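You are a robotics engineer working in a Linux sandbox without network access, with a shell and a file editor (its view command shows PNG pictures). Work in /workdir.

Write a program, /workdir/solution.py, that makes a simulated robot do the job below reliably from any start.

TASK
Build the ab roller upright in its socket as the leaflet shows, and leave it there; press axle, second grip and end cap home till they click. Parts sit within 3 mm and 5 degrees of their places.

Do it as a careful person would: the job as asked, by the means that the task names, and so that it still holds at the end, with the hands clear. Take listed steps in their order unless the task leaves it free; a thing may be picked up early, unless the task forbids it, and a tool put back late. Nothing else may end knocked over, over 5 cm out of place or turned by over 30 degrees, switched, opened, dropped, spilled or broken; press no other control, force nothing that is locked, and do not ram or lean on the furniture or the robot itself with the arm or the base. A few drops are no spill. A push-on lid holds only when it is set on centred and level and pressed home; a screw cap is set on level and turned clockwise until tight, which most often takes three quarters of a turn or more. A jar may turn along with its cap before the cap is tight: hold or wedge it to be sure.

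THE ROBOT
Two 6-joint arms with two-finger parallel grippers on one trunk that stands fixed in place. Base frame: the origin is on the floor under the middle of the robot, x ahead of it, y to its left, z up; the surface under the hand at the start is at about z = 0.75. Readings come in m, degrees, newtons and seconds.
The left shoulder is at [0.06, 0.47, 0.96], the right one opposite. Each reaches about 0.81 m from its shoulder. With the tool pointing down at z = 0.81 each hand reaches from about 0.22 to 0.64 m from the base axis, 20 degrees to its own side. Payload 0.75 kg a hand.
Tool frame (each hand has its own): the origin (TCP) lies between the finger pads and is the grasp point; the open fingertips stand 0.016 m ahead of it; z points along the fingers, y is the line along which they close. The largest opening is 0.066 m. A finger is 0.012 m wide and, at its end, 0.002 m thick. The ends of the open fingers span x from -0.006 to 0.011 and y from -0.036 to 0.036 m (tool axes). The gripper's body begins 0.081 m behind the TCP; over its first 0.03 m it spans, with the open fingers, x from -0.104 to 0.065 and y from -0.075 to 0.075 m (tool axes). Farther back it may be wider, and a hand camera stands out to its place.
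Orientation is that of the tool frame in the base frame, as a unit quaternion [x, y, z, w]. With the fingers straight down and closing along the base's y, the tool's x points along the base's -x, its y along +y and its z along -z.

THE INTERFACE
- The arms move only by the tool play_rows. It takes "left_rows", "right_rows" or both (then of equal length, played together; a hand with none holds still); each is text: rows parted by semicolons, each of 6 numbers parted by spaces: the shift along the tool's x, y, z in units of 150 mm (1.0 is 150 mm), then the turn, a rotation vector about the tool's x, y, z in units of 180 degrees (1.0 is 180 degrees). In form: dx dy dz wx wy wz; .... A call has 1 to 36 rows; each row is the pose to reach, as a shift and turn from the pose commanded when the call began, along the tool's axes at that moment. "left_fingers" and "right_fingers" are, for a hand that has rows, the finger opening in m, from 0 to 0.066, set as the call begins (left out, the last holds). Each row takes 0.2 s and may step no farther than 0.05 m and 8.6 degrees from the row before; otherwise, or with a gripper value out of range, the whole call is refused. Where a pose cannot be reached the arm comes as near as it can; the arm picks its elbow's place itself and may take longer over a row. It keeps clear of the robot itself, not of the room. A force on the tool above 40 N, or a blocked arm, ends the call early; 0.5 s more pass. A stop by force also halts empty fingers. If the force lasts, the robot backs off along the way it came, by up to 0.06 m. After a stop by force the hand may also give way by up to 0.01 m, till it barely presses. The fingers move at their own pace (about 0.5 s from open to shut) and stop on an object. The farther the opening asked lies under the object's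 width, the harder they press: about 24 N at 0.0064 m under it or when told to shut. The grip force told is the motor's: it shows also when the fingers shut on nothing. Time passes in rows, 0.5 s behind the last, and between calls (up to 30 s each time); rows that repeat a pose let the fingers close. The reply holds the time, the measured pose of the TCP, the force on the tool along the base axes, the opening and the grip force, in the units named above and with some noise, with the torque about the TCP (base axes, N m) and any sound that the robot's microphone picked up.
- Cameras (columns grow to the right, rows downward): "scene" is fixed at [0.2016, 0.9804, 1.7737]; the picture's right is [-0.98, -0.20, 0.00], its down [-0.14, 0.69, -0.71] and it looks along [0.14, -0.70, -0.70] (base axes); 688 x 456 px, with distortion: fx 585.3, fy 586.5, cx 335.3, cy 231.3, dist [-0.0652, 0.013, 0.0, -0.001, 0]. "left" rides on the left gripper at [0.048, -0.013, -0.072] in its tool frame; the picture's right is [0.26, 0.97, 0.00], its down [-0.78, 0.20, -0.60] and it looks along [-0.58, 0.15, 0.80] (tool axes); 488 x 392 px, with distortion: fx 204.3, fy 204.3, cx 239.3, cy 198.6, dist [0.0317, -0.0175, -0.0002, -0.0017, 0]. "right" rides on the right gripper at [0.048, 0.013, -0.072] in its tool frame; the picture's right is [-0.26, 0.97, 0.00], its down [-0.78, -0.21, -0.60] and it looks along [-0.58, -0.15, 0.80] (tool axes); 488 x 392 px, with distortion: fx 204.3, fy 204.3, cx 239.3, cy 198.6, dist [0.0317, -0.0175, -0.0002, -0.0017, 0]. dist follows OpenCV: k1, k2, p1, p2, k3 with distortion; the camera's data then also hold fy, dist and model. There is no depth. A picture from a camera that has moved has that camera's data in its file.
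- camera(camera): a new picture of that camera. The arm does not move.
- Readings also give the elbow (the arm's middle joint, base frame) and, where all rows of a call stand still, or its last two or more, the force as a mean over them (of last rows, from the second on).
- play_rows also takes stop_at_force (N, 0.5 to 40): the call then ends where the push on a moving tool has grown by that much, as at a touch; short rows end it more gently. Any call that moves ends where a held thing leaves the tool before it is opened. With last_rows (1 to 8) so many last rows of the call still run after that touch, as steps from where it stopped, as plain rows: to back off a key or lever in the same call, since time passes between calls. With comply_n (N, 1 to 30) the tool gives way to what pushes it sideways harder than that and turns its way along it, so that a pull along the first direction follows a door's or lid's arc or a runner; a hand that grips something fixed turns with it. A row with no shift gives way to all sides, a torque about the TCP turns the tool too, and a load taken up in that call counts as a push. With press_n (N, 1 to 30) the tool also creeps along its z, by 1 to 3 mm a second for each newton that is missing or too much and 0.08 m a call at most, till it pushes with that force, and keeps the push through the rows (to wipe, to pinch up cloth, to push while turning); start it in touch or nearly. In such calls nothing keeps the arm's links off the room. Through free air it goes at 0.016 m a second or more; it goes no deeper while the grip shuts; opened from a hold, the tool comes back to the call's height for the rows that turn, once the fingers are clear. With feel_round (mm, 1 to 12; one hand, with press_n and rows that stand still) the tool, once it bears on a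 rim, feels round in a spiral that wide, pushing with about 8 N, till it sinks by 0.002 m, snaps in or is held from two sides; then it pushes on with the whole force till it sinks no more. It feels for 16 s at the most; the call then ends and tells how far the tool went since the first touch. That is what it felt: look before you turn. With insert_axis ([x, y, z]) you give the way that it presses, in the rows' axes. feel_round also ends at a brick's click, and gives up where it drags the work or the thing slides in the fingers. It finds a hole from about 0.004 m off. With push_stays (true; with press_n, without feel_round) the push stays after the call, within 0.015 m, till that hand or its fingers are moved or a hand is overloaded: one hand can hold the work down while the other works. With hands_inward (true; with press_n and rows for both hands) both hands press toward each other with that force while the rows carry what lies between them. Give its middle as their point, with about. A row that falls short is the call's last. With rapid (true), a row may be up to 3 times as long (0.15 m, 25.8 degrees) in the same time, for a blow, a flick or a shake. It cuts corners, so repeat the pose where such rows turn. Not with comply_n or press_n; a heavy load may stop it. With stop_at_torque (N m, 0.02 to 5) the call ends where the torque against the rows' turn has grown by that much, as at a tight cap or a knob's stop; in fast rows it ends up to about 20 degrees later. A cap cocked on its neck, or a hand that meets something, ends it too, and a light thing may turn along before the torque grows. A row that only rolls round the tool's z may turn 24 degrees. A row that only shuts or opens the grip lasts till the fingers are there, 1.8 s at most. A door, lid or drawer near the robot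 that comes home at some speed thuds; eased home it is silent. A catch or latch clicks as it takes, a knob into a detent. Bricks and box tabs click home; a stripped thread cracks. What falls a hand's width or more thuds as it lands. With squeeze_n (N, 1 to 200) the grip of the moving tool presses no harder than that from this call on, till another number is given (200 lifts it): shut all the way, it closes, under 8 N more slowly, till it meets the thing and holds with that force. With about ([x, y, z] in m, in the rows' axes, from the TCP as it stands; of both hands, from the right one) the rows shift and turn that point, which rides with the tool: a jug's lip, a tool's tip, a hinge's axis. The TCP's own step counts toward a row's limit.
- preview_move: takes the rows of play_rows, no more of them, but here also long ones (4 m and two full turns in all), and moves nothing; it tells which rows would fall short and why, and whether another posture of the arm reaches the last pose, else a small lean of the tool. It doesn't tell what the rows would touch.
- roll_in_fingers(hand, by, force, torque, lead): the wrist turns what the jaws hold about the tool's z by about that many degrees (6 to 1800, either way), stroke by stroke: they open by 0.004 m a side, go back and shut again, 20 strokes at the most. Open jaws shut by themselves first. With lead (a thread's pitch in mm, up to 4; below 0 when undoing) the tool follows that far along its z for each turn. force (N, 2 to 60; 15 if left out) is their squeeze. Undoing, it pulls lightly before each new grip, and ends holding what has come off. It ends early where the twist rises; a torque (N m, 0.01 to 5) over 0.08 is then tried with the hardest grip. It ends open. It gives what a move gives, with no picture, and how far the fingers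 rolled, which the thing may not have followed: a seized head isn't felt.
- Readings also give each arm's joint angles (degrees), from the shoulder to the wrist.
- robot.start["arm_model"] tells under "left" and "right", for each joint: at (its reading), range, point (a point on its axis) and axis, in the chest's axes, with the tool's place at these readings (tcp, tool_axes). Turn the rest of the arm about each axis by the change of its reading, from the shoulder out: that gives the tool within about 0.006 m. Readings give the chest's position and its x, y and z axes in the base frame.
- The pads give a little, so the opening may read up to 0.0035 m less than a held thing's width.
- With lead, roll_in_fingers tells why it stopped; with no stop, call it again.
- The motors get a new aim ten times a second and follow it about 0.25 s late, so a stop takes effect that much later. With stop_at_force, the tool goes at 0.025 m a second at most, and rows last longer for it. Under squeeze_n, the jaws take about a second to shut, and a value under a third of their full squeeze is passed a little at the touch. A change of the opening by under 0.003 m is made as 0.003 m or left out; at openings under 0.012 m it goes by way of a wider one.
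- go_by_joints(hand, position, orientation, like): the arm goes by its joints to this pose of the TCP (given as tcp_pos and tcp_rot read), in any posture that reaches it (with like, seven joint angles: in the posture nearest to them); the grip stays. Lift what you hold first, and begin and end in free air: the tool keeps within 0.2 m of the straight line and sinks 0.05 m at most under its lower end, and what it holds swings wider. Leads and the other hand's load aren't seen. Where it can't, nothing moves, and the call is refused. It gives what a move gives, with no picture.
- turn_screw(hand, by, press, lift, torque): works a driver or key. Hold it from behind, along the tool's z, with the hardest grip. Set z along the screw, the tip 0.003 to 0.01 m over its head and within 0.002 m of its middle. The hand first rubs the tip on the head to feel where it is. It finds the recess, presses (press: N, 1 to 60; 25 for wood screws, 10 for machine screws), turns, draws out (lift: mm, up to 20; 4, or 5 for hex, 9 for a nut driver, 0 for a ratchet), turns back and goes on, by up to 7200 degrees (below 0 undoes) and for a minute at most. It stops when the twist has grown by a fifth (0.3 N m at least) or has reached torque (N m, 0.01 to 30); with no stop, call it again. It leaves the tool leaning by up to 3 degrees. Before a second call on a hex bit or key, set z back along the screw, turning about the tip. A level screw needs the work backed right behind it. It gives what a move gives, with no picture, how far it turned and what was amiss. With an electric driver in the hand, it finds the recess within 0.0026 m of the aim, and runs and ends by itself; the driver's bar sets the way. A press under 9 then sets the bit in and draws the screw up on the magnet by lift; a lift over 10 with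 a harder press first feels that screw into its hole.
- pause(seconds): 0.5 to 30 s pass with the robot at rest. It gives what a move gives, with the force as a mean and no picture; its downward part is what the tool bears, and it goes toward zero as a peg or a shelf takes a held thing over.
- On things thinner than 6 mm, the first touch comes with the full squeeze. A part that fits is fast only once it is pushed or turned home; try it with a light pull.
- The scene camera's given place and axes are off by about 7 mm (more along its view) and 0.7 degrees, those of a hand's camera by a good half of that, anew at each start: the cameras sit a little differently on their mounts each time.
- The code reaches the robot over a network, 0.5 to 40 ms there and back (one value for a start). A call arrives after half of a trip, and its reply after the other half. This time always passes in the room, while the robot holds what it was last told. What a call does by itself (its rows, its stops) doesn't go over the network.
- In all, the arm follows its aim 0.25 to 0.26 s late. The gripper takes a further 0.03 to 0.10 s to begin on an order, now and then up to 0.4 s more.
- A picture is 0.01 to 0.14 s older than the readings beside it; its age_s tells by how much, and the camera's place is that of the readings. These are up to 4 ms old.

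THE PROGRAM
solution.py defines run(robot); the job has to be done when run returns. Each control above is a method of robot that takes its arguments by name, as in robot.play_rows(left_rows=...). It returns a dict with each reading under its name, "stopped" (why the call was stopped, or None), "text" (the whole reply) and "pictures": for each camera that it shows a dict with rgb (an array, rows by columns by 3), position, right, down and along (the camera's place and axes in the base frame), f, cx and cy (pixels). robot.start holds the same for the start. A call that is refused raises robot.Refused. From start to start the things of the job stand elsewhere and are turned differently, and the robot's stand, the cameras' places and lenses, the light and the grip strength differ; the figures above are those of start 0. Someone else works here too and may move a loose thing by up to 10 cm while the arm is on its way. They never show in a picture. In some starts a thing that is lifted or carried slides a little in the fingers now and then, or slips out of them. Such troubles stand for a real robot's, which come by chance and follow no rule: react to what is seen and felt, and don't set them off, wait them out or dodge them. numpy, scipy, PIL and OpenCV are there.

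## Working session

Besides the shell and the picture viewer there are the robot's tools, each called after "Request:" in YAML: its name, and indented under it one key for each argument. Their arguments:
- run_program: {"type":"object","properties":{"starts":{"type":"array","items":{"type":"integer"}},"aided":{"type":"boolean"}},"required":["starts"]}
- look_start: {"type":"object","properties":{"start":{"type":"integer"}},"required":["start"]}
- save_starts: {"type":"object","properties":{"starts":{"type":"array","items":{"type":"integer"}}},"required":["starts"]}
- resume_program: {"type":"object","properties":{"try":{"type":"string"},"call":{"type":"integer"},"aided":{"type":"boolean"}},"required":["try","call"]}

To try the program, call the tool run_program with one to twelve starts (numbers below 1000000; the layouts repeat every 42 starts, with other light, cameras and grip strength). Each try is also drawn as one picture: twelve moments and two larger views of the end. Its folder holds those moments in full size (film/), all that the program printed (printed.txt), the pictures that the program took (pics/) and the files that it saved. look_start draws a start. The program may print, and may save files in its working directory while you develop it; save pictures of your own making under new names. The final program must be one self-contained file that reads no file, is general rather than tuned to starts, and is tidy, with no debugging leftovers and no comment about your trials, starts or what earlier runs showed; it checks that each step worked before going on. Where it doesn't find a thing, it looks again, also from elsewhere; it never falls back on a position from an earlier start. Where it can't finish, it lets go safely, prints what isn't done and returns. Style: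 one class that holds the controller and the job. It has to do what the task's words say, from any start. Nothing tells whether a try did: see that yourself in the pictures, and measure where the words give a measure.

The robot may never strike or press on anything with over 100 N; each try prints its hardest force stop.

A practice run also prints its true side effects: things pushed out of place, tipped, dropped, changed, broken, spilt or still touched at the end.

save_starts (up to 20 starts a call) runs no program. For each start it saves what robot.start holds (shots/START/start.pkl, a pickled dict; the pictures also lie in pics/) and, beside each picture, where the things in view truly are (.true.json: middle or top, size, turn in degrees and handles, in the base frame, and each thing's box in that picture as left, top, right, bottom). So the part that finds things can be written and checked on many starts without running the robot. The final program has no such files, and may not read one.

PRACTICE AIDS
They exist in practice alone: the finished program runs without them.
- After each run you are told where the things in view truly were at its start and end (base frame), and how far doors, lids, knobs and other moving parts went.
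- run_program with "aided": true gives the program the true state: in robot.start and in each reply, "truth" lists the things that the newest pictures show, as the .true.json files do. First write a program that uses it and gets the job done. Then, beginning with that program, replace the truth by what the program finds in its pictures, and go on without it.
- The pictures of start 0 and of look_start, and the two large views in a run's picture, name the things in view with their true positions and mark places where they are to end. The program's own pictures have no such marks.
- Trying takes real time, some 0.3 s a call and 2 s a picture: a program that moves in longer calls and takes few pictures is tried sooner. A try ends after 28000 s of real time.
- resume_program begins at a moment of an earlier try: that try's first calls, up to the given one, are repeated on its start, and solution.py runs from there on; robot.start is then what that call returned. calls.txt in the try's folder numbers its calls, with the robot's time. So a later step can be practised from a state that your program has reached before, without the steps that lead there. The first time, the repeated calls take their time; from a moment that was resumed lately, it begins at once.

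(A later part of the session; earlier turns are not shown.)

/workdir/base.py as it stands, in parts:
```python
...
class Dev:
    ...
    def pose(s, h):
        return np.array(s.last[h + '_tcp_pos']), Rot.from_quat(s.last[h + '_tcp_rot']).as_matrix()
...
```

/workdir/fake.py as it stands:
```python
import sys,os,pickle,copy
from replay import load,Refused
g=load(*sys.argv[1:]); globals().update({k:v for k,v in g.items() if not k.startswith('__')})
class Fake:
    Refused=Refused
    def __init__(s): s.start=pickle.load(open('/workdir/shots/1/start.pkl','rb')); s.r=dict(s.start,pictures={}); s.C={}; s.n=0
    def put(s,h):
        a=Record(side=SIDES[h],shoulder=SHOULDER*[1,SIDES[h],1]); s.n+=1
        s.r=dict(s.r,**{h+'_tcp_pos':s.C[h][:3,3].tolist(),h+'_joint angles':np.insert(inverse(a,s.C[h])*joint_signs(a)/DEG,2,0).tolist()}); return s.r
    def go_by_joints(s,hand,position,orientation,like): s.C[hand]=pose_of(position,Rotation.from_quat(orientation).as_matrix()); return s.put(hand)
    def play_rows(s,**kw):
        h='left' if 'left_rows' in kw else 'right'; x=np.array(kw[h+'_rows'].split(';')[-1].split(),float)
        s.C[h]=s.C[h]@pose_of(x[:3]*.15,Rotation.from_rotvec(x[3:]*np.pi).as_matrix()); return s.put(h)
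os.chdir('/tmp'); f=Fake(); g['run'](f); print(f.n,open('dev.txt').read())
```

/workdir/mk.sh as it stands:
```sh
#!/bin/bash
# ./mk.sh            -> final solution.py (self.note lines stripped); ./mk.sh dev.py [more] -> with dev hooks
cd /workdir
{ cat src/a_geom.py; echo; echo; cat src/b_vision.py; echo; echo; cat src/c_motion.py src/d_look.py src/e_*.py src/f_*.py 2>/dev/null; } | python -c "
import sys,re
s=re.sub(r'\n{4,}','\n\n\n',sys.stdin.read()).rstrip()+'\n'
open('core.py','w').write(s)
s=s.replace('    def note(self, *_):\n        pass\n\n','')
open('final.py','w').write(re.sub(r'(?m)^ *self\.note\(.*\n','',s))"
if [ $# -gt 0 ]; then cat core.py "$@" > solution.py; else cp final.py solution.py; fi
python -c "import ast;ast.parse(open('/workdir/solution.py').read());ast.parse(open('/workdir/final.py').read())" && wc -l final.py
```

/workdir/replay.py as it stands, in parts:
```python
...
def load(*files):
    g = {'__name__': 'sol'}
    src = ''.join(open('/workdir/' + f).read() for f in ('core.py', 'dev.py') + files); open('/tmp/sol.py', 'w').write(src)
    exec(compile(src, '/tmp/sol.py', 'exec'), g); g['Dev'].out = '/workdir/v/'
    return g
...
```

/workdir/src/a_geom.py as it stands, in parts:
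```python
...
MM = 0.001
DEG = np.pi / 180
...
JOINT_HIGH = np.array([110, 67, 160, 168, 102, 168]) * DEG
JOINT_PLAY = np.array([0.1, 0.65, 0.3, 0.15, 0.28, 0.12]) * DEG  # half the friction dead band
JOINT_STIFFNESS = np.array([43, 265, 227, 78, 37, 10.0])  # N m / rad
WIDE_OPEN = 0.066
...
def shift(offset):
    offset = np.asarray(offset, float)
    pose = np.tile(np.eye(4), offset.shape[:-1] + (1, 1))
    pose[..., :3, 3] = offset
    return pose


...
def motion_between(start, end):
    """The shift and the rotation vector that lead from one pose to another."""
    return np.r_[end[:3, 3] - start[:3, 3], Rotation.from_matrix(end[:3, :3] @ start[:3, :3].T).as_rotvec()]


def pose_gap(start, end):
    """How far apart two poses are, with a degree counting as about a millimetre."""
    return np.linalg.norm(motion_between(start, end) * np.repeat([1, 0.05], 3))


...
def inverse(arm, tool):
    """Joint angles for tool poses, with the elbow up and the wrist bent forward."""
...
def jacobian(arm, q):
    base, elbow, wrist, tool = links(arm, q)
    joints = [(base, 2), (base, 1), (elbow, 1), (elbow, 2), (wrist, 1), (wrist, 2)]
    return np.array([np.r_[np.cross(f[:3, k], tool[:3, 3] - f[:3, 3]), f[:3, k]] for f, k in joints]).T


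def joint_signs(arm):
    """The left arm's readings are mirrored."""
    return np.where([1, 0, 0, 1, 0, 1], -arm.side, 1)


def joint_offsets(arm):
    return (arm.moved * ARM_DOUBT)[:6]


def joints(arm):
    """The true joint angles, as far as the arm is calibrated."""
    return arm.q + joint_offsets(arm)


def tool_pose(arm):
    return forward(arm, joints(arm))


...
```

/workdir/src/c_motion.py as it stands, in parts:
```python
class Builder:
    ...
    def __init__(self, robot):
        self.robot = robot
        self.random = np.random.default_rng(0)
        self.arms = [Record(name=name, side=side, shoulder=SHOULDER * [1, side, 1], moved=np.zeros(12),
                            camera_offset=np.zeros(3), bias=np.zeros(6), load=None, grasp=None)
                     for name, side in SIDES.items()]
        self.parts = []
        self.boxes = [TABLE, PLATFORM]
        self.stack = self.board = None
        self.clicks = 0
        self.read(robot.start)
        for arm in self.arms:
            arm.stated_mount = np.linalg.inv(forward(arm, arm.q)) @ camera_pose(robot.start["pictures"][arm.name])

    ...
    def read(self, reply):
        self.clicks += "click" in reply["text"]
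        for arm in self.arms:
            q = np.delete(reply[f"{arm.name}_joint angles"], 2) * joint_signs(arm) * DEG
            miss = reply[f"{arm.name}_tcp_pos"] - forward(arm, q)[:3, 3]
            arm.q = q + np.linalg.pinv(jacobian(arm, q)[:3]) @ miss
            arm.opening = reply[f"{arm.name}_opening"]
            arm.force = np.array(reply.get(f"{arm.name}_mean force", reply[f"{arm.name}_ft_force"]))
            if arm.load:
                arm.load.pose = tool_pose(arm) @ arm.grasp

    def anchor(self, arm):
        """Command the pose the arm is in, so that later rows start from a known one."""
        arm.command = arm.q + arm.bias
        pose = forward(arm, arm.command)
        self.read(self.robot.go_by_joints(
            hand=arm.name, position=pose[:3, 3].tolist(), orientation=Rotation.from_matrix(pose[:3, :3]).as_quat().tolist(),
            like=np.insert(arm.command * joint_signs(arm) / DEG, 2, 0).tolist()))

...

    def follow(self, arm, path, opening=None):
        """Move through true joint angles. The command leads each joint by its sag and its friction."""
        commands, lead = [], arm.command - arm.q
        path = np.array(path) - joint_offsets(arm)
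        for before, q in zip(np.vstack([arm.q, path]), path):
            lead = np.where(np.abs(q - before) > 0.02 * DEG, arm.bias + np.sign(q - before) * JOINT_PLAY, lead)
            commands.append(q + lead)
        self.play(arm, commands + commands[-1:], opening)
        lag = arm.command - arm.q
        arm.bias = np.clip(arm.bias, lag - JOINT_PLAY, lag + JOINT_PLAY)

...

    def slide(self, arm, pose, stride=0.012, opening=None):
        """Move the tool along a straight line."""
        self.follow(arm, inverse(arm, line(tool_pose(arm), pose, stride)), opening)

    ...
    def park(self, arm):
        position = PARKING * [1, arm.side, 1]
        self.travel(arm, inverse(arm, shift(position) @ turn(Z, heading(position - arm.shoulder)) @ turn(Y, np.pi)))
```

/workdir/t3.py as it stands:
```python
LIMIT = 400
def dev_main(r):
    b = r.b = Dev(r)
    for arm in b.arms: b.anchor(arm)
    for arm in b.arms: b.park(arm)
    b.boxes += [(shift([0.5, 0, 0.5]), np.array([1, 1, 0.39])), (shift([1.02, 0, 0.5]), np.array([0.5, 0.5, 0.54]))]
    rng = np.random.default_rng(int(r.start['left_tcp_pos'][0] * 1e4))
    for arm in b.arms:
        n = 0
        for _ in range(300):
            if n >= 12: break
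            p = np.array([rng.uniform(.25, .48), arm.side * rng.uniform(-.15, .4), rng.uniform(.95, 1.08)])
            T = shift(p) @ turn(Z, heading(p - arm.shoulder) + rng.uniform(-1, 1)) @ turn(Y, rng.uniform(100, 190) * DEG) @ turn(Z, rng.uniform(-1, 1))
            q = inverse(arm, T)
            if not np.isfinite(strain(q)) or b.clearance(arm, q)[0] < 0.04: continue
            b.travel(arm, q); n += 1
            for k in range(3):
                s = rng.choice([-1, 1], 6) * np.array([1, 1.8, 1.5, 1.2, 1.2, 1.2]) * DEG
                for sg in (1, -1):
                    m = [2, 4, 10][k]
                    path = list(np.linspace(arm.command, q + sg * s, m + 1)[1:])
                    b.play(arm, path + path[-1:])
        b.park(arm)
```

```bash
cd /workdir && python - <<'EOF'
s=open('/workdir/src/a_geom.py').read()
s=s.replace('''JOINT_PLAY = np.array([0.1, 0.65, 0.3, 0.15, 0.28, 0.12]) * DEG  # half the friction dead band
''','''# How far a joint rests off its command under gravity, and to either side of that by friction:
# a fixed amount, and an amount for each metre of leverage that the hand's weight has on the joint.
JOINT_SAG = np.array([[0, 0.2, -0.2, 0, 0, 0], [0, -2.4, -0.8, -2.3, -1.4, 0]]) * DEG
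JOINT_PLAY = np.array([[0.13, 0, 0.2, 0.15, 0.18, 0.05], [0, 1.45, 0.4, 0, 0, 0]]) * DEG
''')
s=s.replace('''def joint_signs(arm):''','''def sag_and_play(arm, q):
    leverage = -jacobian(arm, q)[2]
    return JOINT_SAG[0] + JOINT_SAG[1] * leverage, JOINT_PLAY[0] + JOINT_PLAY[1] * np.abs(leverage)


def joint_signs(arm):''')
open('/workdir/src/a_geom.py','w').write(s)
s=open('/workdir/src/c_motion.py').read()
s=s.replace("camera_offset=np.zeros(3), bias=np.zeros(6), load","camera_offset=np.zeros(3), load")
s=s.replace("arm.command = arm.q + arm.bias\n","arm.command = arm.q + sag_and_play(arm, arm.q)[0]\n")
old=s[s.index("    def follow("):s.index("    def slide(")]
s=s.replace(old,'''    def follow(self, arm, path):
        """Move through true joint angles. The command leads each joint by its sag and its friction."""
        commands = []
        path = np.array(path) - joint_offsets(arm)
        for before, q in zip([arm.q, *path], path):
            sag, play = sag_and_play(arm, q)
            commands.append(q + sag + play * np.tanh((q - before) / (0.1 * DEG)))
        self.play(arm, commands + commands[-1:])

    def nudge(self, arm, pose, variant=0):
        """One step of feedback toward a tool pose."""
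        if variant & 1:
            weights = 1 / np.array([0.4 * MM, 0.4 * MM, 1.0 * MM, 0.4 * DEG, 0.4 * DEG, 0.6 * DEG])
            ease = np.array([1, 0.3, 0.4, 1, 1, 1.5]) * DEG
            effect = weights[:, None] * jacobian(arm, joints(arm)) * ease
            miss = ease * np.linalg.solve(effect.T @ effect + np.eye(6), effect.T @ (weights * motion_between(tool_pose(arm), pose)))
        else:
            miss = inverse(arm, pose) - joints(arm)
        sag, play = sag_and_play(arm, arm.q)
        slack = np.maximum(0, 0.8 * play - np.sign(miss) * (arm.command - arm.q - sag))
        self.play(arm, [arm.command + (0.5 if variant & 2 else 0.8) * miss + slack * np.clip(miss / (0.3 * DEG), -1, 1)] * 2)

    def settle(self, arm, pose, tolerance=0.5 * MM):
        """Correct the tool's pose until the readings agree with it."""
        for _ in range(10):
            if pose_gap(tool_pose(arm), pose) < tolerance:
                break
            self.nudge(arm, pose)

''').replace("def slide(self, arm, pose, stride=0.012, opening=None)","def slide(self, arm, pose, stride=0.012)").replace("pose, stride)), opening)","pose, stride)))")
s=s.replace('self.clicks += "click" in reply["text"]','self.clicks += any(sound in reply["text"].partition("heard:")[2] for sound in ("snap", "click"))')
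open('/workdir/src/c_motion.py','w').write(s)
s=open('/workdir/t3.py').read()
old=s[s.index("            for k in range(3):"):s.index("        b.park(arm)\n",s.index("for k in range(3)"))]
s=s.replace(old,'''            E = [motion_between(T, tool_pose(arm))]
            for k in range(13):
                if k >= 7: T = shift(-Z * 0.002) @ T
                b.nudge(arm, T, n % 4); E.append(motion_between(T, tool_pose(arm)))
            OUT.append((n % 4, E)); pickle.dump(OUT, open('out.pkl', 'wb'))
''').replace("LIMIT = 400","LIMIT = 600; OUT = []").replace("n >= 12","n >= 8")
open('/workdir/t3.py','w').write(s)
EOF
./mk.sh dev.py t3.py && timeout 100 python fake.py t3.py
```

```text
1199 final.py
234 real 1 cpu 1
```

Request:
run_program:
  starts: [3,4,5,6]
  aided: true

```text
start 3: the program ran to its end; ended at 318 s after 236 calls; force stops 0; side effects: none; picture: runs/017_start3/film.png
truly, at the start (base frame, m): hand guard middle [0.495, -0.171, 0.768], turned -80.0 degrees; roller wheel middle [0.306, 0.3, 0.776], turned 51.0 degrees; wheel spacer middle [0.422, 0.113, 0.77], turned -43.0 degrees; roller wheel middle [0.506, -0.335, 0.776], turned 100.0 degrees; hand guard middle [0.411, -0.174, 0.768], turned 42.0 degrees; roller axle middle [0.298, -0.008, 0.78], turned -167.0 degrees; bare roller grip middle [0.583, 0.098, 0.766], turned 167.0 degrees; grip end cap middle [0.392, -0.105, 0.769], turned -82.0 degrees; capped roller grip middle [0.407, 0.013, 0.812], turned -77.0 degrees; ab roller board middle [0.387, 0.008, 0.773], turned -77.0 degrees; ab roller leaflet middle [0.72, 0.082, 0.883], turned -75.0 degrees
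truly, at the end (base frame, m): hand guard middle [0.495, -0.171, 0.768], turned -80.0 degrees; roller wheel middle [0.306, 0.3, 0.776], turned 51.0 degrees; wheel spacer middle [0.422, 0.113, 0.77], turned -43.0 degrees; roller wheel middle [0.506, -0.335, 0.776], turned 100.0 degrees; hand guard middle [0.411, -0.174, 0.768], turned 42.0 degrees; roller axle middle [0.298, -0.008, 0.78], turned -167.0 degrees; bare roller grip middle [0.583, 0.098, 0.766], turned 167.0 degrees; grip end cap middle [0.392, -0.105, 0.769], turned -82.0 degrees

start 4: the program ran to its end; ended at 308 s after 234 calls; force stops 0; side effects: none; picture: runs/017_start4/film.png
truly, at the start (base frame, m): hand guard middle [0.518, 0.031, 0.768], turned -24.0 degrees; roller wheel middle [0.494, 0.188, 0.776], turned -93.0 degrees; wheel spacer middle [0.446, -0.031, 0.77], turned 4.0 degrees; roller wheel middle [0.446, -0.443, 0.776], turned -44.0 degrees; hand guard middle [0.414, -0.208, 0.768], turned -104.0 degrees; roller axle middle [0.331, -0.065, 0.78], turned 171.0 degrees; bare roller grip middle [0.577, -0.208, 0.766], turned 143.0 degrees; grip end cap middle [0.3, -0.233, 0.769], turned -71.0 degrees; capped roller grip middle [0.439, -0.087, 0.812], turned -99.0 degrees; ab roller board middle [0.42, -0.084, 0.773], turned -99.0 degrees
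truly, at the end (base frame, m): hand guard middle [0.518, 0.031, 0.768], turned -24.0 degrees; roller wheel middle [0.494, 0.188, 0.776], turned -93.0 degrees; wheel spacer middle [0.446, -0.031, 0.77], turned 4.0 degrees; roller wheel middle [0.446, -0.443, 0.776], turned -44.0 degrees; hand guard middle [0.414, -0.208, 0.768], turned -104.0 degrees; roller axle middle [0.331, -0.065, 0.78], turned 171.0 degrees; bare roller grip middle [0.577, -0.208, 0.766], turned 143.0 degrees; grip end cap middle [0.3, -0.233, 0.769], turned -71.0 degrees

start 5: the program ran to its end; ended at 319 s after 235 calls; force stops 0; side effects: none; picture: runs/017_start5/film.png
truly, at the start (base frame, m): hand guard middle [0.485, -0.075, 0.768], turned -99.0 degrees; roller wheel middle [0.417, 0.163, 0.776], turned 19.0 degrees; wheel spacer middle [0.391, -0.05, 0.77], turned 80.0 degrees; roller wheel middle [0.383, -0.493, 0.776], turned 96.0 degrees; hand guard middle [0.379, -0.271, 0.768], turned -99.0 degrees; roller axle middle [0.311, -0.149, 0.78], turned 171.0 degrees; bare roller grip middle [0.545, -0.084, 0.778], turned -32.0 degrees; grip end cap middle [0.298, -0.277, 0.769], turned -114.0 degrees; capped roller grip middle [0.42, -0.171, 0.812], turned -99.0 degrees; ab roller board middle [0.4, -0.168, 0.773], turned -99.0 degrees; ab roller leaflet middle [0.706, -0.231, 0.883], turned -97.0 degrees
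truly, at the end (base frame, m): hand guard middle [0.485, -0.075, 0.768], turned -99.0 degrees; roller wheel middle [0.417, 0.163, 0.776], turned 19.0 degrees; wheel spacer middle [0.391, -0.05, 0.77], turned 80.0 degrees; roller wheel middle [0.383, -0.493, 0.776], turned 96.0 degrees; hand guard middle [0.379, -0.271, 0.768], turned -99.0 degrees; roller axle middle [0.311, -0.149, 0.78], turned 171.0 degrees; bare roller grip middle [0.545, -0.084, 0.778], turned -32.0 degrees; grip end cap middle [0.298, -0.277, 0.769], turned -114.0 degrees

start 6: the program ran to its end; ended at 290 s after 232 calls; force stops 0; side effects: none; picture: runs/017_start6/film.png
truly, at the start (base frame, m): hand guard middle [0.413, 0.031, 0.768], turned -90.0 degrees; roller wheel middle [0.427, 0.214, 0.776], turned -158.0 degrees; wheel spacer middle [0.306, -0.041, 0.77], turned 32.0 degrees; roller wheel middle [0.416, -0.378, 0.776], turned 69.0 degrees; hand guard middle [0.357, -0.161, 0.768], turned 77.0 degrees; roller axle middle [0.253, -0.07, 0.78], turned -180.0 degrees; bare roller grip middle [0.469, -0.177, 0.778], turned -83.0 degrees; grip end cap middle [0.259, -0.317, 0.769], turned 0.0 degrees; capped roller grip middle [0.364, -0.075, 0.812], turned -90.0 degrees; ab roller board middle [0.344, -0.075, 0.773], turned -90.0 degrees; ab roller leaflet middle [0.676, -0.031, 0.883], turned -90.0 degrees
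truly, at the end (base frame, m): hand guard middle [0.413, 0.031, 0.768], turned -90.0 degrees; roller wheel middle [0.427, 0.214, 0.776], turned -158.0 degrees; wheel spacer middle [0.306, -0.041, 0.77], turned 32.0 degrees; roller wheel middle [0.416, -0.378, 0.776], turned 69.0 degrees; hand guard middle [0.357, -0.161, 0.768], turned 77.0 degrees; roller axle middle [0.253, -0.07, 0.78], turned -180.0 degrees; bare roller grip middle [0.469, -0.177, 0.778], turned -83.0 degrees; grip end cap middle [0.259, -0.317, 0.769], turned 0.0 degrees
```

```bash
cd /workdir; cat runs/017*/dev.txt | tail; python -c "
import pickle,glob,numpy as np
np.set_printoptions(precision=1,suppress=True,linewidth=200)
O=sum([pickle.load(open(f,'rb')) for f in glob.glob('runs/017*/out.pkl')],[])
for v in range(4):
    E=np.array([e for k,e in O if k==v]); print(v,'lat',np.sqrt((E[...,:2]**2).sum(-1).mean(0))*1000,'\n  z  ',np.sqrt((E[...,2]**2).mean(0))*1000,'\n  rot',np.sqrt((E[...,3:5]**2).sum(-1).mean(0))*57.3)
"
```

```text
real 220 cpu 2
real 211 cpu 2
real 220 cpu 2
real 201 cpu 2
0 lat [1.2 0.9 0.8 0.8 0.8 0.8 0.9 0.8 0.8 1.1 1.  0.8 0.9 0.6] 
  z   [1.1 0.8 0.6 1.  1.1 1.  0.8 0.6 1.4 1.7 1.3 0.9 1.1 1. ] 
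  rot [0.2 0.2 0.2 0.2 0.2 0.2 0.2 0.2 0.3 0.3 0.3 0.2 0.2 0.2]
1 lat [1.  0.9 0.8 0.8 0.6 0.7 1.  0.8 0.7 0.9 0.9 0.7 0.7 0.7] 
  z   [1.2 1.1 1.  0.7 0.5 0.7 1.1 0.9 1.6 2.6 1.9 1.3 1.4 1. ] 
  rot [0.3 0.3 0.3 0.3 0.2 0.3 0.3 0.2 0.2 0.3 0.3 0.3 0.4 0.5]
2 lat [1.2 0.8 0.7 0.7 0.9 0.6 0.6 0.6 0.7 0.8 0.9 0.9 0.8 0.9] 
  z   [1.4 1.3 1.  0.9 0.8 0.8 0.7 0.7 1.5 2.4 2.5 2.6 2.3 2.2] 
  rot [0.3 0.3 0.3 0.1 0.2 0.2 0.2 0.2 0.2 0.3 0.2 0.2 0.2 0.3]
3 lat [1.2 0.8 0.9 0.9 0.8 0.9 0.7 0.8 0.7 1.  1.  0.9 0.8 0.7] 
  z   [1.5 1.4 1.1 1.  0.8 0.8 0.8 0.8 2.1 3.4 3.7 3.3 3.3 2.8] 
  rot [0.3 0.3 0.3 0.3 0.3 0.3 0.3 0.3 0.2 0.3 0.3 0.3 0.3 0.4]
```

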